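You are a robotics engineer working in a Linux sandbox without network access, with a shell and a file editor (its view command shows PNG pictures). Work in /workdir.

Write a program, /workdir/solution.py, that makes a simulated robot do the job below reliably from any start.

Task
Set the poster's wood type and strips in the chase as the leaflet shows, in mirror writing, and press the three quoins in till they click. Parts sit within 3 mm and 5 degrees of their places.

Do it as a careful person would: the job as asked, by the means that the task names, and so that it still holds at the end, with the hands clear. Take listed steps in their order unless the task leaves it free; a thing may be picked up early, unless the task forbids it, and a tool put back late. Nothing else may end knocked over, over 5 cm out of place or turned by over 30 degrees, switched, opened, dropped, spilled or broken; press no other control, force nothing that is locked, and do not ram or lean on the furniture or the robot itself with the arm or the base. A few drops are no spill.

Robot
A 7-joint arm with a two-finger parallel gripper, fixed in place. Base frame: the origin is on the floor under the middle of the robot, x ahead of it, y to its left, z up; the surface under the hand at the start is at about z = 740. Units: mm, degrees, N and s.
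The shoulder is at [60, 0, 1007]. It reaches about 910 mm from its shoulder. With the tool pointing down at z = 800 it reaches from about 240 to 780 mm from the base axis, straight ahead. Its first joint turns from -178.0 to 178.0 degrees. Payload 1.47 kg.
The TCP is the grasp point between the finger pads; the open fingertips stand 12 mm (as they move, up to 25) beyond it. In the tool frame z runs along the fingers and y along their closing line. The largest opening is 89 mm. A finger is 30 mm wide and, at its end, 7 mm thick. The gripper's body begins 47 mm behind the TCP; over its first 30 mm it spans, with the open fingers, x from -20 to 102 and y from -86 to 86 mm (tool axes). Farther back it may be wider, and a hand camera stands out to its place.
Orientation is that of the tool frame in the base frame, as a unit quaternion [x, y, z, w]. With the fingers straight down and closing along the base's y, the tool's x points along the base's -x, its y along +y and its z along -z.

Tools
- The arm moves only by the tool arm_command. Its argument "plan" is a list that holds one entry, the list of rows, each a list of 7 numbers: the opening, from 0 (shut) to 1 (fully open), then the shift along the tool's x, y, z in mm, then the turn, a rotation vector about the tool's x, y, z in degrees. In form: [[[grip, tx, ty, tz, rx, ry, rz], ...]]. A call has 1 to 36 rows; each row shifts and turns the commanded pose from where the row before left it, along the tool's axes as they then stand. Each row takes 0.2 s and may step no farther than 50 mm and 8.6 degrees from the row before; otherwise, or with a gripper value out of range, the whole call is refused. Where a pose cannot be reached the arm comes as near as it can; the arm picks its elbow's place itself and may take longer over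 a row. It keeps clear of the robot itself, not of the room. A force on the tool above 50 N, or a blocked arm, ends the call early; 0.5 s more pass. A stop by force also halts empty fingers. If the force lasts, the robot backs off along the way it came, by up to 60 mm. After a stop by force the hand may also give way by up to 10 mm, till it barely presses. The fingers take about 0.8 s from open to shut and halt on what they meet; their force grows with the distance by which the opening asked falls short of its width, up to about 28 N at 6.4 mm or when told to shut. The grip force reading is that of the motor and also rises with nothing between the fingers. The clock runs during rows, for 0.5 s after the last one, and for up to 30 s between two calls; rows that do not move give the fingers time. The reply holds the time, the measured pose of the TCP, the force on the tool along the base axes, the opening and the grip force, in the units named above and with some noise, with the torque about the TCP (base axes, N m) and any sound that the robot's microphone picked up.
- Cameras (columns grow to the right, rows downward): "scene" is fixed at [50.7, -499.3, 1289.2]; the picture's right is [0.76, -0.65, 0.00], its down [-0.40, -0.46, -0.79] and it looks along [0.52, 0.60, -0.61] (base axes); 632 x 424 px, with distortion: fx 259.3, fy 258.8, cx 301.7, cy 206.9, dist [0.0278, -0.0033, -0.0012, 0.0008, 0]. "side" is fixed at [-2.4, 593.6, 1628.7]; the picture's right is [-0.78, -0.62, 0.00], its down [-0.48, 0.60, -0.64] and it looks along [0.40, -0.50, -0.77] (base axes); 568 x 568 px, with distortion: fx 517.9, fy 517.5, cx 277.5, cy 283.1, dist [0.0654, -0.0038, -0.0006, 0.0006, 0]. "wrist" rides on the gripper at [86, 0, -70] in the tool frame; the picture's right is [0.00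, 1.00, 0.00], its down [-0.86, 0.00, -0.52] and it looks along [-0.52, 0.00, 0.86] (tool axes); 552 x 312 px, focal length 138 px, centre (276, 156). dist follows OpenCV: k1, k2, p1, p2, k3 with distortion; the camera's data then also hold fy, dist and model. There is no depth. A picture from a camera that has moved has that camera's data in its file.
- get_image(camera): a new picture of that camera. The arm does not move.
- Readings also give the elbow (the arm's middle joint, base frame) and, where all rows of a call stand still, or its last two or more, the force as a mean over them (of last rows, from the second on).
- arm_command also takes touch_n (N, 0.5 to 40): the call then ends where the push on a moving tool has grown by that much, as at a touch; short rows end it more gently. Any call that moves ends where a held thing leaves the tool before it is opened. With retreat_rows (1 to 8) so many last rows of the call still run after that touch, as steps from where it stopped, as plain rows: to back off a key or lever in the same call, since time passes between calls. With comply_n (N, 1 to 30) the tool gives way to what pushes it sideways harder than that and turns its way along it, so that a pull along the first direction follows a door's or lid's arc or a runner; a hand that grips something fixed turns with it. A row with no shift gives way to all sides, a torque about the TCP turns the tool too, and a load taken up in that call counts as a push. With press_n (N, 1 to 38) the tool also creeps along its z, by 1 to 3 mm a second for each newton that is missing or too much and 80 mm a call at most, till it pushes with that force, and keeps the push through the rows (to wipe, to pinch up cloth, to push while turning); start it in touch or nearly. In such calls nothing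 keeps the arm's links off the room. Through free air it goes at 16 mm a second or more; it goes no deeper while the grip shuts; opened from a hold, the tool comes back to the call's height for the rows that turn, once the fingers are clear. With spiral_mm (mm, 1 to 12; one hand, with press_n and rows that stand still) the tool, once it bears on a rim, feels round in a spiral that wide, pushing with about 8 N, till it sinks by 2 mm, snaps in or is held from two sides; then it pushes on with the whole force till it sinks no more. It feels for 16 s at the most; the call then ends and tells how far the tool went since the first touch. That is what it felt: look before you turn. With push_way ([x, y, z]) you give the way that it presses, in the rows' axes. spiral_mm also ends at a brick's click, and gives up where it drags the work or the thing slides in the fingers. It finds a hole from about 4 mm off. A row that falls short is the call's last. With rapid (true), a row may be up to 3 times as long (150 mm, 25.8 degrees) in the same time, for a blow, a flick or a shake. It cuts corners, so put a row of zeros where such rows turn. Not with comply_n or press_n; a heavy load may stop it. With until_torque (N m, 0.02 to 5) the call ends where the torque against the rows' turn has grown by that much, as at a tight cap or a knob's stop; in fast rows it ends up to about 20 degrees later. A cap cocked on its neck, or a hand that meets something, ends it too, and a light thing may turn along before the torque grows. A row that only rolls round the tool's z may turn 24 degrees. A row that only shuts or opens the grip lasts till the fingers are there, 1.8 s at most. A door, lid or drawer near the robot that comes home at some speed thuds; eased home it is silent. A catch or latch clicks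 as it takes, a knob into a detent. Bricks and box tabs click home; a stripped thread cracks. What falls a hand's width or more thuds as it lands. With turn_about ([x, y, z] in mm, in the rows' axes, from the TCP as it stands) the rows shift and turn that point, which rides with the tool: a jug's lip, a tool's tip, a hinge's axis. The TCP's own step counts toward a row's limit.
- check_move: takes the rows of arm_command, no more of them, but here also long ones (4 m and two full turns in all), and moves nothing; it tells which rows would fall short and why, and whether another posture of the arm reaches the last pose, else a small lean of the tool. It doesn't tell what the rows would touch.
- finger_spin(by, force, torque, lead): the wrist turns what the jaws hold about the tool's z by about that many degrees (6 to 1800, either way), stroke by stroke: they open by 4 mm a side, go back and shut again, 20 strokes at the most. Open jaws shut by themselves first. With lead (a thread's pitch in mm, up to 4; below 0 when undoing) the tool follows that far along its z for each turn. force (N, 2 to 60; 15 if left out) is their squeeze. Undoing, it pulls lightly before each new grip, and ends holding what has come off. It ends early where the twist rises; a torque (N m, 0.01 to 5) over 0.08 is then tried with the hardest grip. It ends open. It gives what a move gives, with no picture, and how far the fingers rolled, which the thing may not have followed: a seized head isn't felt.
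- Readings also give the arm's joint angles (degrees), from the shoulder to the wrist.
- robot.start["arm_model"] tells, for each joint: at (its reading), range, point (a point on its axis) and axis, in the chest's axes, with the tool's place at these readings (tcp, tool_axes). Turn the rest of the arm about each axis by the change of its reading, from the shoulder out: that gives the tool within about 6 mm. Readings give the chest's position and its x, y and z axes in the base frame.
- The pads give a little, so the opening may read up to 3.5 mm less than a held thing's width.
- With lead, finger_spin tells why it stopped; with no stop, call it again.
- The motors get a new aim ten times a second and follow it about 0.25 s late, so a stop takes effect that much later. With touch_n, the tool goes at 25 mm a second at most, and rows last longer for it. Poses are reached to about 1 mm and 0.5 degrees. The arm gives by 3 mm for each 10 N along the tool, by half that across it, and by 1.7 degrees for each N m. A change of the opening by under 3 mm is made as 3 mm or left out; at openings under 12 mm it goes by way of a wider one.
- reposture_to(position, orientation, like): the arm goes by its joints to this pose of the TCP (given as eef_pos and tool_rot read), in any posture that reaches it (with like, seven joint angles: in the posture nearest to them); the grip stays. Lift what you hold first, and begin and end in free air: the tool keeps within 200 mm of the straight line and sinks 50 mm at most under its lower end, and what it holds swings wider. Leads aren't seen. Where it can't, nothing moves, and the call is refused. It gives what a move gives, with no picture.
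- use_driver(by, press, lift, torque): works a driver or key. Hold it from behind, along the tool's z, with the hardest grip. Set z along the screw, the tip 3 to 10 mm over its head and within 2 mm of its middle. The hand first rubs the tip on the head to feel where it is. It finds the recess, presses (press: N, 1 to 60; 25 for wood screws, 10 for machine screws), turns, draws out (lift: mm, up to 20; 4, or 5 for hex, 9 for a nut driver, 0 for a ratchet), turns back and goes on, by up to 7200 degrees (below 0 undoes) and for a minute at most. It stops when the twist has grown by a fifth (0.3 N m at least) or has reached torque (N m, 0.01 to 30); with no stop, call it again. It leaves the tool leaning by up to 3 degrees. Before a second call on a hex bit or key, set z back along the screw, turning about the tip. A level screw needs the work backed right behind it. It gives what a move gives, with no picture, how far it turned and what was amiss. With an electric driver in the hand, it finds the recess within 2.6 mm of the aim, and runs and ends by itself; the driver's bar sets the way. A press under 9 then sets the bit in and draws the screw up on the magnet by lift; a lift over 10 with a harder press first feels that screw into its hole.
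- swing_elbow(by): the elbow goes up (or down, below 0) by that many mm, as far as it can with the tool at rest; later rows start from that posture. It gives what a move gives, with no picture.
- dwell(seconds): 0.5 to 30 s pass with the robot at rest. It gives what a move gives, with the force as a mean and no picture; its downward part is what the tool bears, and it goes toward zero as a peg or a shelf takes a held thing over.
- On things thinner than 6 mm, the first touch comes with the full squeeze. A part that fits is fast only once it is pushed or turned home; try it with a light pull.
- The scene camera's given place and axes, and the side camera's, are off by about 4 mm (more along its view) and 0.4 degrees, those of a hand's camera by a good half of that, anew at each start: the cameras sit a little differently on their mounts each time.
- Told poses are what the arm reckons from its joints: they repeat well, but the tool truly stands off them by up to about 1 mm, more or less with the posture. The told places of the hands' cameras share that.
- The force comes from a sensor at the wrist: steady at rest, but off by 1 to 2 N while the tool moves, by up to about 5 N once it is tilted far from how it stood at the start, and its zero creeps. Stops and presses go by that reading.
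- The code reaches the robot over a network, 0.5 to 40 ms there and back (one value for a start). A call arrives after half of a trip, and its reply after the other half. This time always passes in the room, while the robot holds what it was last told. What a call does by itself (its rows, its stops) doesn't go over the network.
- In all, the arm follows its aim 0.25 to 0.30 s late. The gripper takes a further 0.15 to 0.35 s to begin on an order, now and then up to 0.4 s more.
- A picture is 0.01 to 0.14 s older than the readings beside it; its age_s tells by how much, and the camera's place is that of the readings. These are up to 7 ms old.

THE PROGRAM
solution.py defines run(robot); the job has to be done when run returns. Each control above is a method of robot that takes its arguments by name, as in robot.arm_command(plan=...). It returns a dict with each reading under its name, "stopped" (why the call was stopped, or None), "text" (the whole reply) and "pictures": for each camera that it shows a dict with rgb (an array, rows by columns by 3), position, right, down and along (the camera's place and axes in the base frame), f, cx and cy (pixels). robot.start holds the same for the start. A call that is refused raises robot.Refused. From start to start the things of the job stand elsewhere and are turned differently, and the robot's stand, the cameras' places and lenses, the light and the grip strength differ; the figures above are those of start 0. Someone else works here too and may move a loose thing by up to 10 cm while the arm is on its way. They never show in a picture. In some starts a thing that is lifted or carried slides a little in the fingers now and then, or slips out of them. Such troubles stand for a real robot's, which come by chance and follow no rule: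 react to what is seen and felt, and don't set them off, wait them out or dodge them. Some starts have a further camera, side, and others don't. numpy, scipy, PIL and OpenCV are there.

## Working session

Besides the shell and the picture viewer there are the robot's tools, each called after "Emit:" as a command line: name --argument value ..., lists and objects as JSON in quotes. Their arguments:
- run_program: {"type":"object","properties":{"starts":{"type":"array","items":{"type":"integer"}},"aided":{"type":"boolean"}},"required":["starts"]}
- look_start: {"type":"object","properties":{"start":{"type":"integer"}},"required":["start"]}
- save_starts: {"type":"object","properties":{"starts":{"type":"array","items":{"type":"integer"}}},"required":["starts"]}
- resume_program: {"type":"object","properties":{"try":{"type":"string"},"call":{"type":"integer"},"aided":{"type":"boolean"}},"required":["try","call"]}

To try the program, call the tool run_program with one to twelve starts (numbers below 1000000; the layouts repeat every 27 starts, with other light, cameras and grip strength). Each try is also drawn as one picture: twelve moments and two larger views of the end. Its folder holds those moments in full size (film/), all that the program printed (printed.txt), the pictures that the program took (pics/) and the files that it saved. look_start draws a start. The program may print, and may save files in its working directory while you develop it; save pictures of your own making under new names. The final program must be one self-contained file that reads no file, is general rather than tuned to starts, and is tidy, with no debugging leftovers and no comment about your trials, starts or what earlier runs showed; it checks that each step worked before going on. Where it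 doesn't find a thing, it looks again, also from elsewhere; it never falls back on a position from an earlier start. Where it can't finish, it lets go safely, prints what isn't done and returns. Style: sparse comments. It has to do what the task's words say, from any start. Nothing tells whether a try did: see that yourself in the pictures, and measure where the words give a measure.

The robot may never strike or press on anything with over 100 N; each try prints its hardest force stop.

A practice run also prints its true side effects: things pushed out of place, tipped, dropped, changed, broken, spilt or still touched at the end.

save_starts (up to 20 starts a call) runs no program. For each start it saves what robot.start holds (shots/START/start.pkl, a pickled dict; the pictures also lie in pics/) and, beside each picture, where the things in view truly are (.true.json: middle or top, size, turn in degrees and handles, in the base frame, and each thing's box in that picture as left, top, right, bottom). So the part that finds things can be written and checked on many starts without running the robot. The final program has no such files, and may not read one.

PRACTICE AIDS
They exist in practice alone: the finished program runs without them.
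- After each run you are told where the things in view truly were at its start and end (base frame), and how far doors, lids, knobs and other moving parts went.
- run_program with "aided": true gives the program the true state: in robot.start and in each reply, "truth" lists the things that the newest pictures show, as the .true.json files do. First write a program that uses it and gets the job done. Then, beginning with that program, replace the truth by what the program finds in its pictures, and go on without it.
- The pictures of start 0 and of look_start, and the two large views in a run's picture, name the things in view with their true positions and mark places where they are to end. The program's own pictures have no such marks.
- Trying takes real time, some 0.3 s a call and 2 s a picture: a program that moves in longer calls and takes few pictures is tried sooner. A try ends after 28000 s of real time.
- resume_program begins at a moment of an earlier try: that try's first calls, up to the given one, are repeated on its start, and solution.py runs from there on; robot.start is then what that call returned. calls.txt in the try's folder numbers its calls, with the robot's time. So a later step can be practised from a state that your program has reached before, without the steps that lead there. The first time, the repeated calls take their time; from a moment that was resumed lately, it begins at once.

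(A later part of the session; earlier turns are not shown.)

```bash
cd /workdir && wc -l src/* && cat src/a_arm.py src/g_job.py
```

```text
  135 src/a_arm.py
  174 src/b_view.py
  164 src/c_parts.py
  112 src/d_chase.py
   79 src/e_plan.py
  294 src/f_bench.py
  474 src/g_job.py
   59 src/z_dev.py
 1491 total
from itertools import chain, islice, product
from types import SimpleNamespace

import cv2
import numpy as np
from scipy.ndimage import gaussian_filter, map_coordinates
from scipy.optimize import least_squares
from scipy.spatial import Delaunay
from scipy.spatial.distance import cdist
from scipy.spatial.transform import Rotation

SHOULDER = np.array([60.0, 0.0, 1007.0])
CAMERA = np.array([85.7, 0.0, -70.3])
WRIST = 269.0
OPEN = 88.8


def unit(angle):
    return np.array([np.cos(np.radians(angle)), np.sin(np.radians(angle))])


def wrap(angle, period=360):
    return (angle + period / 2) % period - period / 2


def bearing(vector):
    return np.degrees(np.arctan2(vector[1], vector[0]))


def azimuth(point):
    return bearing(np.asarray(point[:2]) - SHOULDER[:2])


def attitude(pose):
    """Tool rotation of a pose (x, y, z, heading of the camera side, pitch, roll)."""
    return Rotation.from_euler("ZYX", [pose[3], -pose[4], 180 + pose[5]], degrees=True)


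def make_pose(point, heading, pitch=0.0, roll=0.0):
    middle = azimuth(point)
    return np.array([*point, middle + wrap(heading - middle), pitch, roll], float)


def raised(pose, z):
    return np.array([pose[0], pose[1], z, *pose[3:]])


def tool_points(pose, points):
    return pose[:3] + attitude(pose).apply(points)


def finger_length(opening):
    """How far the fingertips stand beyond the TCP."""
    return np.interp(opening, [0, 8, 18, 27, 36, 44, 53, 71, 89],
                     [24.6, 25.3, 25.6, 25.4, 24.8, 24.0, 22.5, 18.9, 12.5])


class Arm:
    def __init__(self, robot):
        self.robot = robot
        self.reading = robot.start
        self.opening = self.width
        self.pose = self.measured()
        self.clicks = 0

    @property
    def width(self):
        return self.reading["gripper_width"]

    @property
    def force(self):
        return np.array(self.reading["wrist_force"])

    def measured(self):
        point = self.reading["eef_pos"]
        heading, pitch, roll = Rotation.from_quat(self.reading["tool_rot"]).as_euler("ZYX", degrees=True)
        near = azimuth(point) - self.reading["joint angles"][6]
        return np.array([*point, near + wrap(heading - near), -pitch, wrap(roll - 180)])

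    def rows(self, poses):
        rows, last = [], self.pose
        for pose in poses:
            back = attitude(last).inv()
            turn = (back * attitude(pose)).as_rotvec(degrees=True)
            rows.append([min(self.opening / OPEN, 1.0), *back.apply(pose[:3] - last[:3]), *turn])
            last = pose
        return np.array(rows).tolist()

    def move(self, *goals, step=45.0, **options):
        """Go through the goals in straight lines; False if something stopped the arm."""
        poses, last = [], self.pose
        for goal in goals:
            change = goal - last
            count = max(np.linalg.norm(change[:3]) / step, np.linalg.norm(change[3:]) / 7.5, 1)
            poses += [last + change * t for t in np.linspace(0, 1, int(np.ceil(count)) + 1)[1:]]
            last = goal
        for part in np.array_split(poses, -(-len(poses) // 36)):
            self.reading = self.robot.arm_command(plan=[self.rows(part)], **options)
            self.clicks += any(word in str(self.reading.get("heard")) for word in ("snap", "click"))
            log_reading(self)
            if not self.keep_track(np.vstack([self.pose, part])):
                return False
        return True

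    def keep_track(self, path):
        """Rows count from the commanded pose, which stays where a call ended early."""
        actual, load = self.measured(), np.linalg.norm(self.force)
        lag = actual - path[-1]
        if not self.reading["stopped"] and np.linalg.norm(lag) < 8 + load / 2:
            self.pose = path[-1] + (0.15 * lag if load < 2 and np.ptp(path, axis=0).max() > 60 else 0)
            return True
        fine = np.vstack([np.linspace(a, b, 40) for a, b in zip(path, path[1:])])
        nearest = fine[np.linalg.norm(fine - actual, axis=1).argmin()]
        self.pose = nearest if np.linalg.norm(nearest - actual) < 3 else actual
        log("SHORT", lag, self.reading["text"][:600]) if not self.reading["stopped"] else None
        return False

    @property
    def twist(self):
        """How far the upper arm has wandered from its plain posture."""
        return abs(self.reading["joint angles"][2])

    def untwist(self):
        here, angle = self.reading, azimuth(self.pose)
        try:
            self.reading = self.robot.reposture_to(position=list(here["eef_pos"]), orientation=list(here["tool_rot"]),
                                                   like=[angle, 0, 0, 110, 0, 70, angle - self.pose[3]])
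        except self.robot.Refused:
            self.reading = self.robot.swing_elbow(by=250)
        log("  POSTURE", here["joint angles"], self.reading["joint angles"], self.measured() - self.pose)
        self.pose = self.measured()

    def set_opening(self, opening, rows=2):
        self.opening = opening
        self.move(*[self.pose] * rows)


class Job(Bench):
    """Sets the forme."""

    def grips(self, part, turns, lean=(0, 0), alone=False):
        """Grips that leave the part's neighbours alone, the deepest and most comfortable first."""
        others = [] if alone else [other for other in self.obstacles(part) if other.gap_to(part.body(8)).min() < 60]
        for depth, (shift, spare) in product((DEEP, MEDIUM, SHALLOW), STANCES[part.bumps:]):
            for turn in sorted(turns, key=lambda t: abs(wrap(part.place[3] + t - azimuth(part.place)))):
                grip = Grip(part.kind, turn, shift * part.kind.size[0], lean, spare, depth)
                if self.is_free(grip.pose(part.place), grip.opening) and grip.has_room(part.place, others):
                    yield grip

    def direct_grip(self, part, slot):
        """A grip with which the part can go straight to its slot, and the slot's half turn for it."""
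        for grip in self.grips(part, (0, 180)):
            poses = {flip: grip.pose(compose(self.chase, slot.place + [0, 0, 0, flip]))
                     for flip in range(0, 360, part.kind.period)}
            flips = [flip for flip, pose in poses.items() if self.is_free(pose, grip.opening)]
            if flips:
                return grip, min(flips, key=lambda flip: abs(poses[flip][3] - azimuth(poses[flip])))
        return None, 0

    def any_grip(self, part, alone=False, leans=LEANS):
        """A grip that may lean, and as a last resort stand askew."""
        turns = np.arange(0, 360, 180 if part.kind.size[0] > 60 else 90)
        for skew, lean in product((0, 15, -15, 30, -30) if part.kind.is_type else (0,), leans):
            if any(in_reach(Grip(part.kind, turn, shift * part.kind.size[0], lean).pose(part.place))
                   for turn in turns + skew for shift in (-0.2, 0.2)):
                for grip in self.grips(part, turns + skew, lean, alone):
                    return grip
        return None

    def resting_places(self, part, grip):
        """Flat, empty spots among the parts from which the part can go straight to its slot."""
        cell = 3.0
        slot = next(slot for slot in self.slots[self.done:] if slot.kind is part.kind)
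        points = grid([*self.chase[:2], self.table + 4, 0], 480, 480, cell)
        rough = []
        for view in self.views:
            colours, valid = view.ortho(points)
            light = cv2.blur(np.log(colours + 20), (2, 2))
            rough.append(np.where(valid, cv2.morphologyEx(light, cv2.MORPH_GRADIENT, np.ones((3, 3))).max(2), 9))
        spots = points[::4, ::4].reshape(-1, 3)
        allowed = self.area.find_simplex(spots[:, :2]) >= 0
        allowed &= np.linalg.norm(spots[:, :2] - SHOULDER[:2], axis=1) < 690
        size, options = part.kind.size[:2] + 30, []
        for yaw in range(0, 180, 15):
            footprint = np.uint8(paint(turned([rectangle(*size)], yaw), size.max() * 0.7, size.max() * 0.7, cell) > 0.5)
            scores = np.min([cv2.dilate(np.float32(r), footprint) for r in rough], 0)[::4, ::4].ravel()
            options += [(score, *spot, yaw + flip) for score, spot in zip(scores[allowed], spots[allowed])
                        for flip in (0, 180) if score < 0.4]
        others = self.obstacles(part)
        for score, *place in sorted(options):
            there = Part(part.kind, place)
            if (not self.in_chase(there.place) and self.is_free(grip.pose(there.place))
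                    and all(other.gap_to(there.body()).min() > 23 for other in others)
                    and self.direct_grip(there, slot)[0]):
                log("  rest", there.place, round(score, 2))
                others.append(there)
                yield there.place

    def pick(self, part, grip):
        arm, pose = self.arm, grip.pose(part.place)
        arm.opening = grip.opening
        above = raised(pose, pose[2] + max(self.table + 32 - grip.lowest(pose), 12))
        self.travel(above)
        stopped = not arm.move(pose, step=4, touch_n=4)
        if arm.pose[2] < pose[2] + max(grip.depth - grip.least_depth - 1.5, 1.5):
            if stopped:
                log("  RIM", arm.pose[2] - pose[2])
                arm.move(raised(arm.pose, arm.pose[2] + 1))
            arm.set_opening(0, 1)
            log("  grip", grip.turn, grip.shift, grip.lean, grip.spare, grip.depth, "w", arm.width, arm.measured() - pose)
            if grip.holds(arm.width):
                grip.shift += (arm.measured() - pose)[:2] @ unit(pose[3])
                grip.depth -= arm.pose[2] - pose[2]
                corners = attitude(pose).inv().apply(part.corners() - arm.pose[:3])
                self.held = SimpleNamespace(part=part, grip=grip, corners=corners)
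                self.move(raised(arm.pose, pose[2] + 36), step=12)
                return
            log("  MISSED")
            arm.set_opening(max(arm.width + 4, grip.opening))
        else:
            log("  TOUCHED", grip.turn, grip.shift, grip.lean, grip.spare, grip.depth, arm.pose - pose)
        part.bumps += 1
        arm.move(above)
        raise Lost(part)

    def let_go(self, spare):
        self.held = None
        self.arm.set_opening(self.arm.width + spare, 1)
        self.arm.move(raised(self.arm.pose, self.arm.pose[2] + 22), step=12)

    def empty_hand(self):
        """Set down on the spot whatever is still between the fingers, and lift the hand clear."""
        arm = self.arm
        if self.held and arm.width > 3:
            arm.move(raised(arm.pose, self.table + finger_length(arm.width) + 6), step=3, touch_n=3)
            self.let_go(8)
        self.held = None
        arm.move(raised(arm.pose, max(arm.pose[2], self.table + TRAVEL)), step=12)

    def put_down(self, places):
        """Set the held part down at the first of the places where nothing is in the way."""
        part, grip = self.held.part, self.held.grip
        for place in places:
            pose = grip.pose(place)
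            pose[5] /= 2
            self.travel(raised(pose, pose[2] + 28))
            if self.move(raised(pose, pose[2] + 6), step=4, touch_n=3):
                self.move(raised(pose, pose[2] - 8), step=1.2, touch_n=2.5)
            log("  down", self.arm.pose - pose)
            if self.arm.pose[2] < pose[2] + 5:
                break
        part.place, part.bumps = place.copy(), 0
        self.let_go(10)

    def relocate(self, part, grip):
        """Move a part to where it is easy to take; with no such spot, look at the table again."""
        places = self.resting_places(part, grip)
        first = next(places, None)
        if first is None:
            return self.survey()
        self.pick(part, grip)
        self.put_down(chain([first], islice(places, 2)))

    def hook_pose(self, part):
        """A pose with the fingertips on the floor behind a strip's long side, or None."""
        heading = azimuth(part.place) + wrap(part.place[3] + 90 - azimuth(part.place), 180)
        for pitch in (35, 45, 55) if part.kind.size[0] > 100 else ():
            behind = part.kind.size[1] / 2 + (part.kind.top - 3) * np.tan(np.radians(pitch)) + 5
            pose = make_pose(part.place[:3] + [*(behind * unit(heading)), 3], heading, pitch)
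            pose[:3] -= attitude(pose).apply([-15, 0, finger_length(40)])
            if self.is_free(pose, 40):
                return pose
        return None

    def draw_nearer(self, part):
        """Pull in a strip that lies crosswise and too far out to be gripped."""
        arm, pose = self.arm, self.hook_pose(part)
        way, begin = np.r_[-unit(pose[3]), 0, 0, 0, 0], part.place.copy()
        for pull in range(20, 121, 10):
            part.place = begin + pull * way[:4]
            if self.any_grip(part, alone=True):
                break
        arm.opening = 40
        self.travel(raised(pose, pose[2] + 30))
        if arm.move(pose, step=3, touch_n=3) or arm.pose[2] < pose[2] + 5:
            arm.move(raised(arm.pose, max(arm.pose[2], pose[2]) + 1) + (pull + 20) * way, step=4, touch_n=4)
        log("  DRAWN", pull, arm.pose - pose)
        part.place = begin + max((arm.pose - pose) @ way - 5, 0) * way[:4]
        arm.move(arm.pose - 4 * way, raised(arm.pose - 4 * way, pose[2] + 30), step=10)

    def drag_ways(self, part):
        """Level shifts that neither tip the part nor run it into anything, the most promising first."""
        kind, others, options = part.kind, self.obstacles(part), []

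        def clearance(place):
            body = Part(kind, place).body()
            return min(leaflet_gap(self.leaflet, body), *(other.gap_to(body).min() for other in others))

        for length, angle in product((30, 50, 70), range(0, 360, 30)):
            way = np.r_[length * unit(part.place[3] + angle), 0, 0]
            there = Part(kind, part.place + way)
            if ((kind, angle) not in self.drags and np.all(np.abs(unit(angle)) * (1.4 * kind.top - 8) < kind.size[:2])
                    and all(clearance(part.place + t * way) > min(clearance(part.place) - 1, 8) for t in (0.3, 0.6, 1))):
                ring = there.ring()
                bare = greyness(self.close, ring[part.gap_to(ring) > 12]) > 0.85
                easy = bare and self.any_grip(there, leans=[lean for lean in LEANS if lean[1] == 0]) is not None
                options.append((not easy, not bare, length, angle, way))
        return [option[3:] for option in sorted(options)]

    def drag_pose(self, part, way):
        """A pose with the shut fingertips' lowest corner on the part's top, free all along a way, or None."""
        top = part.place[:3] + [*(-4 * unit(bearing(way))), part.kind.top]
        for (pitch, roll), turn in product(TILTS, sorted(range(-150, 151, 30), key=abs)):
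            pose = make_pose(top, azimuth(top) + turn, pitch, roll)
            tips = attitude(pose).apply(np.c_[rectangle(30, 14), np.full(4, finger_length(0))])
            pose[:3] -= tips[tips[:, 2] < tips[:, 2].min() + 1].mean(0)
            if all(self.is_free(pose + [*(t * way), 0, 0], 0) for t in (0, 0.5, 1)):
                return pose
        return None

    def drag(self, part):
        """Slide a part that cannot be gripped where it lies, with the fingertips on its top."""
        arm = self.arm
        for angle, way in self.drag_ways(part):
            pose = self.drag_pose(part, way)
            if pose is not None:
                self.drags.add((part.kind, angle))
                arm.opening = 0
                self.travel(raised(pose, pose[2] + 12))
                if not arm.move(raised(pose, pose[2] - 5), step=1.2, touch_n=2.5):
                    pressing = raised(arm.pose, arm.pose[2] - 2)
                    log("  DRAG", way, pose, arm.pose - pose, arm.force)
                    arm.move(pressing)
                    log("  pressing", arm.force)
                    arm.move(pressing + [*way, 0, 0], step=4, touch_n=7)
                    log("  dragged", arm.pose - pressing, arm.force)
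                    part.place[:2] += (arm.pose - pressing)[:2]
                arm.move(raised(arm.pose, pose[2] + 20), step=8)
                return
        raise Lost(part)

    def make_way(self, part):
        """Deal with a part that cannot go straight to its slot."""
        grip = self.any_grip(part)
        if grip:
            return self.relocate(part, grip)
        part.bumps = 0
        if not self.any_grip(part, alone=True) and self.hook_pose(part) is not None:
            return self.draw_nearer(part)
        gaps = {other: other.gap_to(part.body()).min() for other in self.loose if other is not part}
        for other in sorted(gaps, key=gaps.get):
            if gaps[other] < 26 and self.any_grip(other):
                log("  NEIGHBOUR", other.kind.name, gaps[other])
                self.inspect(other, self.any_grip(other).pose(other.place))
                grip = self.any_grip(other)
                if grip:
                    return self.relocate(other, grip)
        return self.drag(part)

    def feel_towards(self, direction, distance, force):
        """Creep on till something resists, then ease off till the part bears no side load."""
        arm, way = self.arm, np.r_[unit(self.chase[3] + direction), 0, 0, 0, 0]
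        f0, p0 = arm.force, arm.measured()  # dev
        if self.move(arm.pose + distance * way, step=0.5, touch_n=force):
            log("  NOFEEL")
            return
        touch = arm.measured()
        f1 = arm.force  # dev
        for _ in range(4):
            self.move(arm.pose - 0.6 * way)
            if (touch - arm.measured()) @ way > 0.4:
                break
        log("  feel", np.array([(touch - p0) @ way - distance + 10, (f1 - f0) @ way[:3], (arm.force - f0) @ way[:3], (touch - arm.measured()) @ way]), _ + 1)

    def take_by_top(self, slot, pose_at):
        """Let the part down near its slot and take it anew by its top edges. How far short it stands, or None."""
        arm, grip, size = self.arm, self.held.grip, slot.kind.size
        for short in np.array([8, 16]) + max(15 - size[0] / 2, 0):
            above, low = (pose_at(short, slot.aside, tips) for tips in (OVER_FORME, slot.rest + size[2] - SHALLOW))
            self.move(above, step=8)
            self.move(low, step=3, touch_n=3)
            if arm.pose[2] < low[2] + SHALLOW:
                log("  stage", arm.pose[2] - low[2], arm.width)
                arm.set_opening(grip.width + 5, 1)
                arm.move(low, step=2, touch_n=3)
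                arm.set_opening(0, 1)
                grip.depth = SHALLOW
                return short
            log("  BUMP", arm.pose[2] - low[2])
            self.move(raised(arm.pose, above[2]), step=5)
        return None

    def slide_home(self, slot, pose_at):
        """Slide the part against its neighbours, with the fingers above their tops."""
        arm, short = self.arm, self.take_by_top(slot, pose_at)
        if short is None:
            return False
        low = min(slot.kind.size[2] - SHALLOW + 9, CHASE_DEPTH + 8.2)
        lift = max(CHASE_DEPTH + slot.beside + 1.2 - low, 0)
        self.move(pose_at(short, slot.aside, low), pose_at(short, 12, low), pose_at(6, 12, low), step=4, touch_n=4)
        self.feel_towards(slot.along, 16, 2.0)
        lifted = raised(arm.pose, arm.pose[2] + lift)
        self.move(lifted, lifted + [*(6 * unit(self.chase[3] + slot.across)), 0, 0, 0, 0], step=3, touch_n=4)
        self.feel_towards(slot.across, 16, 3.0 if lift else 2.0)
        return True

    def seat_quoin(self, slot, pose_at):
        """Lower a quoin between wall and forme, as far as the fingers can go."""
        arm, clicks = self.arm, self.arm.clicks
        entered = CHASE_DEPTH + slot.kind.size[2] - self.held.grip.depth - 2.5
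        for aside in (0, 1.3, -1.3, 2.5, -2.5):
            above = pose_at(0, aside, OVER_FORME - 4)
            self.move(above, step=5)
            self.move(pose_at(0, aside, CHASE_DEPTH + 1.2), step=1.5, touch_n=5)
            log("  quoin", aside, arm.pose[2] - pose_at(0, 0, 0)[2], arm.force)
            if arm.pose[2] < pose_at(0, aside, entered)[2]:
                slot.clicked = arm.clicks > clicks
                return True
            log("  RETRY")
            self.move(raised(arm.pose, above[2]), step=5)
        return False

    def insert(self, part, grip, slot, flip):
        """Carry a part to its slot. False if it had to be put down elsewhere."""
        def pose_at(short, aside, tips):
            offset = -short * unit(slot.along) - aside * unit(slot.across)
            return grip.pose(compose(self.chase, slot.place + [*offset, tips - slot.kind.size[2] + grip.depth, flip]))

        self.pick(part, grip)
        self.look_at_chase(lambda: pose_at(0, 0, OVER_FORME) if slot.is_quoin else pose_at(8, slot.aside, OVER_FORME))
        log_hand(self)
        if (self.seat_quoin if slot.is_quoin else self.slide_home)(slot, pose_at):
            part.place = compose(self.chase, slot.place + [0, 0, 0, flip])
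            self.let_go(7)
            return True
        self.put_down(chain(islice(self.resting_places(part, grip), 2), [part.place]))
        return False

    def offset_of(self, view, slot, guess):
        """How far a part lies from its slot (right, towards the head, turn); None if it is not there."""
        expected = compose(self.chase, slot.place + [*guess[:2], 0, guess[2]])
        sightings = scan(view, slot.kind, expected[:2], 16, expected[2]) if slot.kind.is_type else []
        fits = [fit([view], slot.outlines, start, (9, 5, 3, 2) if slot.is_strip else (3, 2, 2))
                for start in [expected] + [seen.place for seen in sightings]]
        place, _, share = max(fits, key=lambda result: result[2])
        least = 0.7 if slot.kind.is_type and not sightings else 0.45
        offset = slot.offset(self.chase, place)
        log("  set", slot.kind.name, offset, round(share, 2))
        return offset if share > least and abs(offset[2]) < 25 else None

    def check_slot(self, slot, guess):
        """The offset of the part in a slot, from a second view if the first does not show it."""
        for heights, shift in (((80, 95), 0), ((110, 125), 25)):
            spot = slot.place[:2] - shift * unit(slot.across)
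            view = self.look_at_chase(lambda: self.handiest(
                [self.over_chase(*spot, height, slot.place[3] + turn) for height in heights for turn in (0, 180)]))
            offset = self.offset_of(view, slot, guess)
            if offset is not None:
                return offset
            log("  UNSEEN")
        return None

    def nudge(self, slot, offset, direction):
        """Push a part up to its neighbours, or a quoin to the middle of its place, with the shut fingertips."""
        arm, way = self.arm, unit(direction)
        part = Part(slot.kind, slot.place + [*offset[:2], 0, offset[2]])
        rear = ((part.corners() - part.place[:3])[:, :2] @ -way).max()
        spot, height, beyond = part.place[:2] - (rear + 10.5) * way, 1.2, 0.5
        if not slot.is_quoin:
            room = np.array([-LEFT, HEAD]) - 9 - 8 * np.abs(way[::-1])
            spot, height, beyond = np.clip(spot, -room, room), slot.kind.size[2] - CHASE_DEPTH - SHALLOW, 10
        pose = self.handiest([self.over_chase(*spot, height + finger_length(0), direction + turn) for turn in (90, -90)])
        arm.opening = 0
        self.travel(raised(pose, pose[2] + 18))
        log("  NUDGE", direction)
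        if arm.move(pose, step=3, touch_n=3) or (arm.pose[2] < pose[2] + 2 and arm.move(raised(pose, arm.pose[2] + 1))):
            self.feel_towards(direction, 3 - offset[:2] @ way + beyond, 3.0)
        arm.move(raised(arm.pose, pose[2] + 20), step=8)

    def settle(self, part, slot):
        """Check a part in its slot, and push it up to its neighbours if it stands off."""
        offset = slot.offset(self.chase, part.place)
        for nudges_left in (3, 2, 1, 0):
            offset = self.check_slot(slot, offset)
            if offset is None:
                return False
            part.place = compose(self.chase, slot.place + [*offset[:2], 0, offset[2]])
            if slot.is_quoin:
                return np.abs(offset).max() < 4
            # The parts that follow close small gaps, except along the side strips.
            gaps = {90: -offset[1], 180: offset[0]}
            gaps[slot.across] += abs(np.radians(offset[2])) * slot.kind.size[0] / 2 - 3.2
            gaps[slot.along] -= 2.3 if slot.along == 90 else 4.0
            direction = max(gaps, key=gaps.get)
            if gaps[direction] < (0 if nudges_left else 2):
                return True
            if nudges_left:
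                self.nudge(slot, offset, direction)
                offset *= [1, 0.2, 0.3] if direction == 90 else [0.2, 1, 0.3]
        return False

    def choose(self, slot):
        """The loose part to take for a slot: one that lies in the chase, else the easiest."""
        for thorough in (False, True, False, None):
            choices = [part for part in self.loose if part.kind is slot.kind]
            if choices:
                return min(choices, key=lambda part: (
                    not self.in_chase(part.place), self.direct_grip(part, slot)[0] is None, -part.score))
            if thorough is not None:
                self.survey(thorough)
            if thorough:
                self.mirages.clear()
        raise Trouble(f"the {slot.kind.name} was not found")

    def bring(self, part, slot):
        """One step towards having the part in its slot; True once it is there."""
        grip = self.direct_grip(part, slot)[0] or self.any_grip(part, alone=True)
        pose = self.hook_pose(part) if grip is None else grip.pose(part.place)
        log(slot.kind.name, part.place)
        self.inspect(part, pose)
        if part.kind is not slot.kind:
            return False
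        grip, flip = self.direct_grip(part, slot)
        if grip:
            return self.insert(part, grip, slot, flip) and self.settle(part, slot)
        on_floor = part.place[2] < self.chase[2] - CHASE_DEPTH + 1
        if on_floor and np.abs(slot.offset(self.chase, part.place)).max() < 25 and self.settle(part, slot):
            return True
        self.make_way(part)
        return False

    def fill(self, slot):
        losses = 0
        for _ in range(16):
            part = self.choose(slot)
            try:
                if self.bring(part, slot):
                    self.loose = [other for other in self.loose if other is not part]
                    return
            except Lost as lost:
                log("  LOST", lost.part.kind.name)
                self.empty_hand()
                self.search(lost.part)
                losses += 1
                if losses % 4 == 0:
                    self.survey(thorough=True)
        raise Trouble(f"the {slot.kind.name} could not be set")

    def press(self, slot, highest):
        """Push on a quoin till it clicks, giving way to side loads, unless it stands too high to be seated."""
        arm, clicks = self.arm, self.arm.clicks
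        top = compose(self.chase, slot.place + [0, 0, slot.kind.top + finger_length(0), 0])
        pose = self.handiest([make_pose(top[:3], top[3] + turn) for turn in (0, 180)])
        arm.opening = 0
        self.travel(raised(pose, pose[2] + 12))
        unloaded = arm.force
        arm.move(raised(pose, pose[2] - 3), step=1.5, touch_n=3)
        touch = arm.pose[2] - pose[2]  # dev
        if arm.pose[2] < pose[2] + highest:
            while arm.clicks == clicks and arm.force[2] - unloaded[2] < 40 and arm.pose[2] > pose[2] - 22:
                arm.move(arm.pose + [*(0.25 * (arm.force - unloaded)[:2]), -1.5, 0, 0, 0], step=1)
        log("  press", touch, arm.clicks > clicks, arm.force - unloaded, arm.pose - pose)
        arm.move(raised(arm.pose, pose[2] + 8), raised(pose, pose[2] + 15), step=6)
        slot.clicked = arm.clicks > clicks

    def lock_up(self):
        for highest, slot in product((3, 3, 3, 9), self.slots):
            if slot.is_quoin and not slot.clicked:
                offset = self.check_slot(slot, np.zeros(3))
                self.press(slot, highest)
                if not slot.clicked and offset is not None:
                    self.nudge(slot, offset, slot.along + 180 * (offset[:2] @ unit(slot.along) > 0))

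    def faults(self):
        """What a last look shows to be amiss with the type and the quoins."""
        view = self.confirm_chase(self.chase)
        if view is None:
            return ["the chase could not be checked"]
        offsets = {slot: self.offset_of(view, slot, np.zeros(3)) for slot in self.slots if slot.kind.is_type}
        return [f"the {slot.kind.name} is not seen in its place" for slot, offset in offsets.items()
                if offset is None or np.any(np.abs(offset - [1.3, -0.7, 0]) > (5, 5, 10))]

    def work(self):
        self.calibrate()
        self.survey()
        if len(self.loose) < len(self.slots):
            self.survey(thorough=True)
        frame = to_world(self.chase, np.c_[rectangle(*CHASE_SIZE), np.zeros(4)])
        self.area = Delaunay([part.place[:2] for part in self.loose] + list(frame[:, :2]))
        for slot in self.slots:
            self.fill(slot)
            self.done += 1
        self.lock_up()
        return self.faults()

    def undone(self):
        left = [f"not set: {slot.kind.name}" for slot in self.slots[self.done:]]
        return left + [f"not clicked in: {slot.kind.name}" for slot in self.slots if slot.is_quoin and not slot.clicked]


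def run(robot):
    job = Job(robot)
    try:
        faults = job.work()
    except Exception as trouble:
        log("FAIL", traceback.format_exc())
        faults = [f"stopped: {trouble}"]
        job.empty_hand()
    print("; ".join(faults + job.undone()) or "The forme is set and the three quoins have clicked.")
```

```bash
cd /workdir && cat src/b_view.py src/c_parts.py src/d_chase.py
```

```text
MOUNT_WEIGHTS = np.array([1.0, 1.0, 0.4, 12, 12, 12])


def unobstructed(aside, below, opening):
    """Whether a pixel, counted from the picture's middle, shows the room and not the hand."""
    fingers = (below > 7) & (aside > 0.55 * opening - 6) & (aside < 0.72 * opening + 16 + 0.75 * below)
    return ~fingers & (below < 88) & (below > -154) & (aside < 273)


def would_see(pose, points):
    x, y, z = (attitude(pose).inv().apply(points - pose[:3]) - CAMERA).T
    scale = 145 / (0.86 * z - 0.52 * x)
    return unobstructed(np.abs(y) * scale, (-0.86 * x - 0.52 * z) * scale, OPEN).all()


class View:
    """A wrist picture. The mount is the camera's offset from its told place (mm, degrees)."""

    def __init__(self, picture, position, opening, mount):
        self.rgb = picture["rgb"].astype(np.float32)
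        self.told = position
        self.told_axes = Rotation.from_matrix(np.transpose([picture[k] for k in ("right", "down", "along")]))
        self.focal = picture["f"]
        self.middle = np.array([picture["cx"], picture["cy"]]) - 0.5
        self.set_mount(mount)
        rows, columns = np.indices(self.rgb.shape[:2])
        self.clear = unobstructed(np.abs(columns - self.middle[0]), rows - self.middle[1], opening)
        self.channels = {}

    def set_mount(self, mount):
        self.position = self.told + self.told_axes.apply(mount[:3])
        self.axes = (self.told_axes * Rotation.from_rotvec(mount[3:], degrees=True)).as_matrix()

    def project(self, points):
        local = (points - self.position) @ self.axes
        return self.focal * local[..., :2] / np.maximum(local[..., 2:], 1.0) + self.middle

    def sees(self, points):
        pixels = self.project(points)
        return map_coordinates(self.clear, [pixels[..., 1], pixels[..., 0]], order=0)

    def channel(self, weights):
        if weights not in self.channels:
            self.channels[weights] = gaussian_filter(self.rgb @ np.float32(weights), 0.5)
        return self.channels[weights]

    def ortho(self, points):
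        """The picture's colours at a grid of points, and where they are valid."""
        pixels = self.project(points).astype(np.float32)
        return cv2.remap(self.rgb, pixels, None, cv2.INTER_LINEAR), self.sees(points)

    def warp(self, weights, place, count, cell):
        """One channel on a level square grid of 2 * count + 1 cells around a place."""
        steps = np.array([[*unit(place[3]), 0], [*unit(place[3] + 90), 0]]) * cell
        plane = np.vstack([steps, place[:3] - self.position - count * steps.sum(0)]) @ self.axes
        lens = np.array([[self.focal, 0, self.middle[0]], [0, self.focal, self.middle[1]], [0, 0, 1]])
        return cv2.warpPerspective(self.channel(weights), lens @ plane.T, (2 * count + 1,) * 2,
                                   flags=cv2.INTER_LINEAR | cv2.WARP_INVERSE_MAP, borderMode=cv2.BORDER_REPLICATE)


def greyness(views, points):
    """The share of the points that show the grey table, not wood, in at least one view."""
    grey, seen = np.any([((rgb[..., 2] > 0.65 * rgb[..., 0]) & seen, seen)
                         for rgb, seen in (view.ortho(points[None]) for view in views)], 0)
    return grey.sum() / max(seen.sum(), 1)


def to_world(place, points):
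    """Points of a thing at place (x, y, z, yaw) in the base frame."""
    return Rotation.from_euler("z", place[3], degrees=True).apply(np.reshape(points, (-1, 3))).reshape(
        np.shape(points)) + place[:3]


def compose(frame, place):
    return np.array([*to_world(frame, place[:3]), frame[3] + place[3]])


def to_local(place, points):
    return to_world([0, 0, 0, -place[3]], np.asarray(points) - place[:3])


def grid(place, half_x, half_y, cell):
    xs, ys = (np.arange(-round(half / cell), round(half / cell) + 1) * cell for half in (half_x, half_y))
    return to_world(place, np.dstack([*np.meshgrid(xs, ys), np.zeros((len(ys), len(xs)))]))


def rectangle(length, width, x=0.0, y=0.0):
    return np.array([[-1, -1], [1, -1], [1, 1], [-1, 1]]) * [length / 2, width / 2] + [x, y]


class Outline:
    """Sample points along a counter-clockwise polygon whose inside is brighter in the given channel.

    Where the camera looks at its side wall, the edge seen lies `wall` lower (None: not used).
    """

    def __init__(self, polygon, z, weights, wall=0.0, spacing=2.0, margin=1.0):
        points, normals = [], []
        for a, b in zip(polygon, np.roll(polygon, -1, 0)):
            length = np.linalg.norm(b - a)
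            along, inner = (b - a) / length, max(length - 2 * margin, 0)
            count = max(int(inner / spacing) + 1, 8 if inner > 1 and len(polygon) == 4 else 1)
            for t in (np.arange(count) + 0.5) / count - 0.5:
                points.append([*((a + b) / 2 + along * t * inner), z])
                normals.append([along[1], -along[0], 0])
        self.points, self.normals = np.array(points), np.array(normals)
        self.weights, self.wall, self.spacing = weights, wall, spacing

    def facing(self, *directions):
        """Keep only the edges that look in the given directions."""
        keep = (self.normals[:, :2] @ np.transpose(directions)).max(1) > 0.9
        self.points, self.normals = self.points[keep], self.normals[keep]
        return self

    def search(self, view, place, reach):
        """Model points, the pixels where their edges show, the edges' normals, and how many were in sight."""
        points, normals = self.points.copy(), self.normals
        eye = to_local(place, view.position) - points
        facing = (eye * normals).sum(1) / eye[:, 2]
        points[facing > 0, 2] -= self.wall or 0
        world = to_world(place, points)
        keep = view.sees(world) & ((self.wall is not None) | (facing < 0.04))
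        points, normals, world = points[keep], normals[keep], world[keep]
        pixels = view.project(world)
        along = view.project(to_world(place, points + 0.1 * np.cross([0, 0, 1], normals))) - pixels
        across = along[:, ::-1] * [-1, 1] / np.linalg.norm(along, axis=1)[:, None]
        offsets = np.arange(-reach - 0.5, reach + 0.51, 0.5)
        line = pixels[:, None] + offsets[:, None] * across[:, None]
        image = view.channel(self.weights)
        inside, outside = (map_coordinates(image, np.moveaxis(line + s * across[:, None], 2, 0)[::-1],
                                           order=1, mode="nearest") for s in (-0.6, 0.6))
        # Pool neighbours along the same edge against grain.
        pool = (cdist(points, points) < 2.5 * self.spacing) & (normals @ normals.T > 0.9)
        drop = pool @ (inside - outside) / pool.sum(1, keepdims=True)
        best = 1 + drop[:, 1:-1].argmax(1)
        before, peak, after = (drop[np.arange(len(best)), best + k] for k in (-1, 0, 1))
        shift = offsets[best] + 0.25 * (before - after) / np.minimum(before - 2 * peak + after, -1e-6)
        good = (peak > 4) & (peak >= before) & (peak >= after)
        return points[good], (pixels + shift[:, None] * across)[good], across[good], len(points)


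def fit(views, outlines, place, reaches, free=(0, 1, 3), mount=None, trust=0.05):
    """Fit a thing's place, and the mount if given, to edges. Returns both and the share of edges that agree."""
    place, free = np.array(place, float), list(free)
    x = begin = np.r_[place[free], [] if mount is None else mount]

    def apply(x):
        place[free] = x[:len(free)]
        for view in views if mount is not None else ():
            view.set_mount(x[len(free):])

    def misses(x):
        apply(x)
        gaps = [((view.project(to_world(place, points)) - pixels) * across).sum(1)
                for view, points, pixels, across in found]
        return np.concatenate(gaps)

    def cost(x):
        gaps = misses(x)
        prior = [] if mount is None else x[len(free):] * MOUNT_WEIGHTS
        return np.r_[gaps / (1 + (gaps / 0.4) ** 2) ** 0.25, trust * (x - begin), prior]

    for reach in reaches:
        apply(x)
        found, expected = [], 0
        for view in views:
            *edges, counts = zip(*(outline.search(view, place, reach) for outline in outlines))
            found.append((view, *map(np.concatenate, edges)))
            expected += sum(counts)
        x = least_squares(cost, x, max_nfev=12).x
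    agreeing = np.sum(np.abs(misses(x)) < 0.7)
    return place, x[len(free):], agreeing / max(expected, 12)


CELL = 1.5
STROKE = 6.2
INK, RED, GREEN, DARK = (0, -1, 0.6), (0.5, -1, 0.5), (-0.5, 1, -0.5), (-0.33, -0.33, -0.33)
YELLOW, PALE, BROWN, QUOIN, WARM = (0.2, 0.8, -1), (0, 1, 0), (1.3, -2, 0.1), (-1, 0.7, 0.3), (1, 0, -1)


def oval(x, y, long, short, angle=0, begin=0, end=360):
    rim = unit(np.linspace(begin, end, 25)).T * [long, short]
    return rim @ np.array([unit(angle), unit(angle + 90)]) + [x, y]


def bar(x0, y0, x1, y1):
    ends, side = np.array([[x0, y0], [x1, y1]]), unit(bearing([x1 - x0, y1 - y0]) + 90) * STROKE / 2
    return np.vstack([ends + side, ends[::-1] - side])


def bow(x, y, radius, begin, end):
    radii = np.broadcast_to(radius, 2)
    return np.vstack([oval(x, y, *(radii + STROKE / 2), 0, begin, end), oval(x, y, *(radii - STROKE / 2), 0, end, begin)])


def doubled(*pieces):
    return [*pieces, *(-piece for piece in pieces)]


# The faces as they lie in the chase: mirrored, with +y towards the head.
FACES = {
    "O": doubled(bow(0, 5.5, 11.4, 0, 180), bar(11.4, -5.6, 11.4, 5.6)),
    "P": [bar(9.4, -20, 9.4, 20), bar(-0.4, 16.9, 9, 16.9), bar(-0.4, -1.3, 9, -1.3), bow(-0.3, 7.8, 9.1, 90, 270)],
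    "E": [bar(7.9, -20, 7.9, 20), bar(-11, 16.9, 8, 16.9), bar(-8, 0, 8, 0), bar(-11, -16.9, 8, -16.9)],
    "N": doubled(bar(10.9, -20, 10.9, 20), np.array([[6.9, 20], [14, 20], [3.55, 0], [-3.55, 0]])),
    "S": doubled(bow(0, 8.5, (9.4, 8.4), -77, 150), bar(-0.1, 0, 2.4, 0.4)),
    "T": [bar(-12, 16.9, 12, 16.9), bar(0, -20, 0, 17)],
    "U": [bar(-10.4, -6.6, -10.4, 20), bar(10.4, -6.6, 10.4, 20), bow(0, -6.5, 10.4, 180, 360)],
    "D": [bar(10.4, -20, 10.4, 20), bar(0, 16.9, 10, 16.9), bar(0, -16.9, 10, -16.9), bar(-10.4, -6.5, -10.4, 6.5),
          bow(0.1, 6.4, 10.5, 90, 180), bow(0.1, -6.4, 10.5, 180, 270)],
    "I": [bar(0, -20, 0, 20)],
    "hare": [oval(-2.8, -9.1, 13, 9.4), oval(-17.1, -11, 3, 3), oval(11, 1, 6, 4.8, -20), oval(6.4, -5, 3.4, 13),
             oval(2.2, 11.2, 8, 2.3, 115), oval(8.2, 11.6, 7.3, 2.1, 88), oval(6.2, -17.3, 8, 1.8)],
}


def paint(polygons, half_x, half_y, cell):
    """Share of each cell of a grid that the polygons cover."""
    nx, ny = round(half_x / cell), round(half_y / cell)
    canvas = np.zeros((4 * (2 * ny + 1), 4 * (2 * nx + 1)), np.uint8)
    for polygon in polygons:
        corners = (polygon / cell + [nx, ny]) * 4 + 1.5
        cv2.fillPoly(canvas, [np.int32(np.round(corners * 16))], 255, shift=4)
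    return cv2.resize(canvas, (2 * nx + 1, 2 * ny + 1), interpolation=cv2.INTER_AREA) / np.float32(255)


def contours(polygons):
    found, _ = cv2.findContours(np.uint8(paint(polygons, 25, 25, 0.1) > 0.5), cv2.RETR_LIST, cv2.CHAIN_APPROX_NONE)
    return [cv2.approxPolyDP(c, 1.5, True)[::-1, 0] * 0.1 - 25 for c in found if len(c) > 60]


class Kind:
    """A sort of part. Its frame lies in the middle of its foot; it is gripped across y."""

    def __init__(self, name, size, top, weights, tint, leeway, face=None, period=180):
        self.name, self.size, self.top, self.weights, self.period = name, np.array(size, float), top, weights, period
        self.tint, self.leeway = tint, leeway
        self.is_type = name in FACES
        self.face = FACES[name] if self.is_type else [rectangle(*(face or size[:2]))]
        if self.is_type:
            self.outlines = [Outline(c, top, weights, 1.5, 1.5, 0.7) for c in contours(self.face)]
        else:
            self.outlines = [Outline(self.face[0], top, weights, 1.0 if face else None, 2.0, 1.5)]
        half = self.size[:2] / 2 + (-0.5 if self.is_type else 5)
        self.template = gaussian_filter(paint(self.face, *half, CELL), 0.6)
        spots = grid([0, 0, top, 0], *half, CELL)
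        self.inside, self.outside = (spots[where][::max(where.sum() // 30, 1)] for where in
                                     (self.template > 0.93 * self.template.max(), self.template < 0.1))
        self.turn_step = min(9, 360 / size[0])

    def doubt(self, view, places):
        """For each place: how far the colours there (green and blue over red) are from the part's."""
        colours = []
        for spots in (self.inside, self.outside):
            flat = (spots[:, 0] + 1j * spots[:, 1]) * np.exp(1j * np.radians(places[:, 3:]))
            rgb, seen = view.ortho(np.dstack([flat.real, flat.imag, flat.real * 0 + self.top]) + places[:, None, :3])
            colours.append(np.median(rgb, 1) + 1)
        inner, outer = colours
        doubt = 1.0 * ((seen.mean(1) < 0.9) | ((inner - outer) @ self.weights < (18 if self.is_type else 6)))
        if self.is_type and self.name != "hare":
            doubt += np.maximum((inner[:, 0] - inner[:, 2]) / np.maximum(outer[:, 0] - outer[:, 2], 1) - 0.45, 0)
            inner = outer
        return doubt + 2 * np.maximum(np.abs(inner[:, 1:] / inner[:, :1] - self.tint) - self.leeway, 0).sum(1)


def letter(name, width, period=360):
    return Kind(name, (width, 42, 21), 23, INK, (0.76, 0.4), (0.08, 0.12), period=period)


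KINDS = {kind.name: kind for kind in [
    letter("N", 31, 180), letter("E", 25), letter("P", 28), letter("O", 32, 180), letter("I", 14, 180),
    letter("D", 30), letter("U", 30), letter("T", 27), letter("S", 28, 180),
    Kind("hare", (46, 42, 21), 23, INK, (0.28, 0.22), (0.12, 0.14), period=360),
    Kind("long strip", (162, 17, 16), 16, YELLOW, (0.7, 0.17), (0.06, 0.06)),
    Kind("dark strip", (137, 17, 16), 16, BROWN, (0.56, 0.26), (0.06, 0.09)),
    Kind("reglet", (162, 8, 16), 16, PALE, (0.87, 0.48), (0.08, 0.12)),
    Kind("rule", (162, 10, 21), 23, RED, (0.37, 0.14), (0.16, 0.15), face=(162, 4.5)),
    Kind("short quoin", (44, 19.5, 21), 21, QUOIN, (2.1, 1.5), (0.8, 0.6)),
    Kind("long quoin", (58, 19.5, 21), 21, QUOIN, (2.1, 1.5), (0.8, 0.6)),
]}


class Part:
    def __init__(self, kind, place, score=0.0):
        self.kind, self.place, self.score = kind, np.array(place, float), score
        self.bumps = 0

    def gap_to(self, points):
        """Level distance from the part's body to points; negative inside."""
        beyond = np.abs(to_local(self.place, points)[..., :2]) - self.kind.size[:2] / 2
        return np.linalg.norm(np.maximum(beyond, 0), axis=-1) + np.minimum(beyond.max(-1), 0)

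    def body(self, cell=3.0):
        return grid(self.place, *np.maximum(self.kind.size[:2] / 2 - 2, 0), cell).reshape(-1, 3)

    def corners(self, z=0.0, margin=0.0):
        return to_world(self.place, np.c_[rectangle(*(self.kind.size[:2] + 2 * margin)), np.full(4, z)])

    def ring(self):
        return to_world(self.place, Outline(rectangle(*(self.kind.size[:2] + 16)), 0, None).points)

    def overlaps(self, other):
        if np.linalg.norm(self.place[:2] - other.place[:2]) > 170 or abs(self.place[2] - other.place[2]) > 13:
            return False
        return max(np.mean(self.gap_to(other.body()) < 0), np.mean(other.gap_to(self.body()) < 0)) > 0.35


def distinct(parts, wanted=None):
    """The best of each group of sightings that claim the same spot, and no more of a kind than are wanted."""
    kept = []
    for part in sorted(parts, key=lambda p: (0.25 if p.kind.name == "I" else 0) - p.score):
        room = wanted is None or sum(other.kind is part.kind for other in kept) < wanted.count(part.kind)
        if room and not any(part.overlaps(other) for other in kept):
            kept.append(part)
    return kept


def scan(view, kind, centre, radius, floor):
    """Sightings of a kind of part within a radius of a point."""
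    count = int((radius + kind.size[0] / 2 + 25) / CELL)
    hits = []
    for yaw in np.arange(0, kind.period, kind.turn_step):
        image = view.warp(kind.weights, np.array([*centre, floor + kind.top, yaw]), count, CELL)
        score = cv2.matchTemplate(image, kind.template, cv2.TM_CCOEFF_NORMED)
        rows, columns = np.nonzero((score > 0.5) & (score == cv2.dilate(score, np.ones((9, 9)))))
        local = (np.c_[columns, rows] - np.array(score.shape[::-1]) // 2) * CELL
        points = to_world([*centre, floor, yaw], np.c_[local, rows * 0])
        hits.append(np.c_[points, rows * 0 + yaw, score[rows, columns]][np.linalg.norm(local, axis=1) < radius])
    hits = np.vstack(hits)
    hits = hits[np.argsort(-hits[:, 4])[:4000]]
    if len(hits):
        hits[:, 4] -= kind.doubt(view, hits[:, :4])
    hits = hits[hits[:, 4] > (0.7 if kind.is_type else 0.55)]
    slant = np.linalg.norm(hits[:, :2] - view.position[:2], axis=1) / (view.position[2] - floor)
    hits[:, 4] -= 0.08 * slant ** 2
    return distinct([Part(kind, hit[:4], hit[4]) for hit in hits[np.argsort(-hits[:, 4])[:40]]])


# The chase's own frame: x to the right, y towards the head, z from the top of its walls.
CHASE_SIZE, CHASE_HEIGHT, CHASE_DEPTH = (245.0, 185.0), 21.0, 16.0
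LEFT, HEAD = -108.8, 78.9
MARKS = [rectangle(4.2, 58.5, 115.9, 10.2), rectangle(44.2, 4.2, -55.9, -86.2), rectangle(44.2, 4.2, 36.4, -86.2)]
CHASE_EDGES = [Outline(mark, 0, GREEN) for mark in MARKS] + [Outline(rectangle(*CHASE_SIZE), 0, DARK, None, 5, 8)]


def walls(chase):
    return [Part(SimpleNamespace(size=np.array([length, 14.0]), top=CHASE_HEIGHT),
                 compose(chase, [side * x, side * y, -CHASE_HEIGHT, yaw]))
            for length, x, y, yaw in ((245, 0, 85.7, 0), (185, 115.6, 0, 90)) for side in (-1, 1)]


def turned(polygons, angle):
    return [polygon @ np.array([unit(angle), unit(angle + 90)]) for polygon in polygons]


def spot_chase(view, table):
    """Best match of a dark frame with its green marks: score and place."""
    cell = 3.0
    points = grid([*view.position[:2], table + CHASE_HEIGHT, 0], 480, 480, cell)
    colours, valid = view.ortho(points)
    light = np.log(colours + 12)
    dark, green = light @ np.float32(DARK), np.clip(light @ np.float32(GREEN), 0, 0.3)
    green -= cv2.blur(green, (7, 7))
    best = (0.0, None)
    for yaw in range(0, 360, 4):
        inner, outer, around = (paint(turned([rectangle(245 + more, 185 + more)], yaw), 168, 168, cell)
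                                for more in (-27, 0, 24))
        frame, marks = outer - inner, paint(turned(MARKS, yaw), 168, 168, cell)
        contrast = cv2.filter2D(dark, -1, frame / frame.sum() - (around - outer) / (around - outer).sum())
        score = np.maximum(contrast, 0) * cv2.filter2D(green * valid, -1, marks / marks.sum())
        at = np.unravel_index(score.argmax(), score.shape)
        if score[at] > best[0]:
            best = (score[at], np.array([*points[at], yaw]))
    return best


LEAFLET_WIDTH, LEAFLET_HEIGHT, LEAFLET_LEAN = 416.0, 262.0, 0.58


def spot_leaflet(view, chase):
    """The middle of the leaflet's lower edge, with x pointing behind it: score and place."""
    cell, best = 3.0, (0.0, None)
    edge = np.r_[[-1.0] * 16, [1.0] * round(LEAFLET_WIDTH / cell), [-1.0] * 16][:, None] * cell / LEAFLET_WIDTH
    for yaw in azimuth(chase) + np.arange(-45, 45, 1.0):
        points = grid([*(chase[:2] + 220 * unit(yaw)), chase[2] - CHASE_HEIGHT, yaw], 135, 420, cell)
        colours, valid = view.ortho(points)
        white = np.log(colours.min(2) + 12)
        rise = np.clip(white[:, 2:] - white[:, :-2], 0, 0.8) * valid[:, 2:] * valid[:, :-2]
        score = cv2.filter2D(rise, -1, edge, borderType=cv2.BORDER_CONSTANT)
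        at = np.unravel_index(score.argmax(), score.shape)
        if score[at] > best[0]:
            best = (score[at], np.array([*points[:, 1:-1][at], yaw]))
    return best


def centre_leaflet(views, leaflet):
    """Shift the leaflet's place along its lower edge till the sides of its sheet and its foot match."""
    shifts, width = np.arange(-35, 36), round(LEAFLET_WIDTH)
    out, along = np.meshgrid(np.arange(5, 110, 3.0), np.arange(-36, width + 37) - width / 2)
    sheet, foot = np.dstack([out * LEAFLET_LEAN, along, out]), np.dstack([out, along, 0 * out])
    points, rise = to_world(leaflet, np.hstack([sheet, foot])), 0
    for view in views:
        colours, valid = view.ortho(points)
        white = np.log(colours.min(2) + 12)
        rise = rise + ((white[2:] - white[:-2]) * valid[2:] * valid[:-2]).sum(1)
    best = gaussian_filter(rise[:len(shifts)] - rise[width:], 2).argmax()
    return compose(leaflet, [0, shifts[best], 0, 0])


class Slot:
    """Where a part belongs, packed towards the head and the left.

    Its neighbours stand `beside` above the walls. The fingers have room to take it anew `aside` from here,
    where it rests `rest` above the floor.
    """

    def __init__(self, name, x, y, yaw=0.0, beside=7.0, aside=16.0, rest=0.0):
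        self.kind, self.beside, self.aside, self.rest = KINDS[name], beside, aside, rest
        self.place = np.array([x, y, -CHASE_DEPTH, yaw])
        self.is_quoin = "quoin" in name
        self.along, self.across = (90, 180) if yaw else (180, 90)
        self.is_strip = not (self.kind.is_type or self.is_quoin)
        self.clicked = False
        self.outlines = self.kind.outlines
        if self.is_strip:
            body = Outline(rectangle(*self.kind.size[:2]), self.kind.size[2], WARM, None, 3.0, 1.5)
            self.outlines = [body.facing(unit(-yaw), unit(-90 - yaw))]

    def offset(self, chase, place):
        turn = wrap(place[3] - chase[3] - self.place[3], self.kind.period)
        return np.r_[to_local(chase, place[:3])[:2] - self.place[:2], turn]


def forme():
    """The slots in the order of the leaflet."""
    left, on_lugs = LEFT + 17, dict(aside=17.7, rest=6)
    slots = [Slot("dark strip", LEFT + 8.5, HEAD - 68.5, 90, beside=0, aside=36)]
    y = HEAD
    for line, room in ((["long strip"], dict(beside=0)), (["hare", *"NEPO"], {}), (["reglet"], dict(aside=20)),
                       ("OIDUTS", {}), (["rule"], {}), (["long strip"], on_lugs)):
        x, depth = left, KINDS[line[0]].size[1]
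        for name in line:
            length = KINDS[name].size[0]
            slots.append(Slot(name, x + length / 2, y - depth / 2, **room))
            x += length
        y -= depth
    return slots + [Slot("dark strip", left + 162 + 8.5, HEAD - 68.5, 90, **on_lugs), Slot("short quoin", -55.9, -68.9),
                    Slot("short quoin", 36.4, -68.9), Slot("long quoin", 98.6, 10.2, 90)]
```

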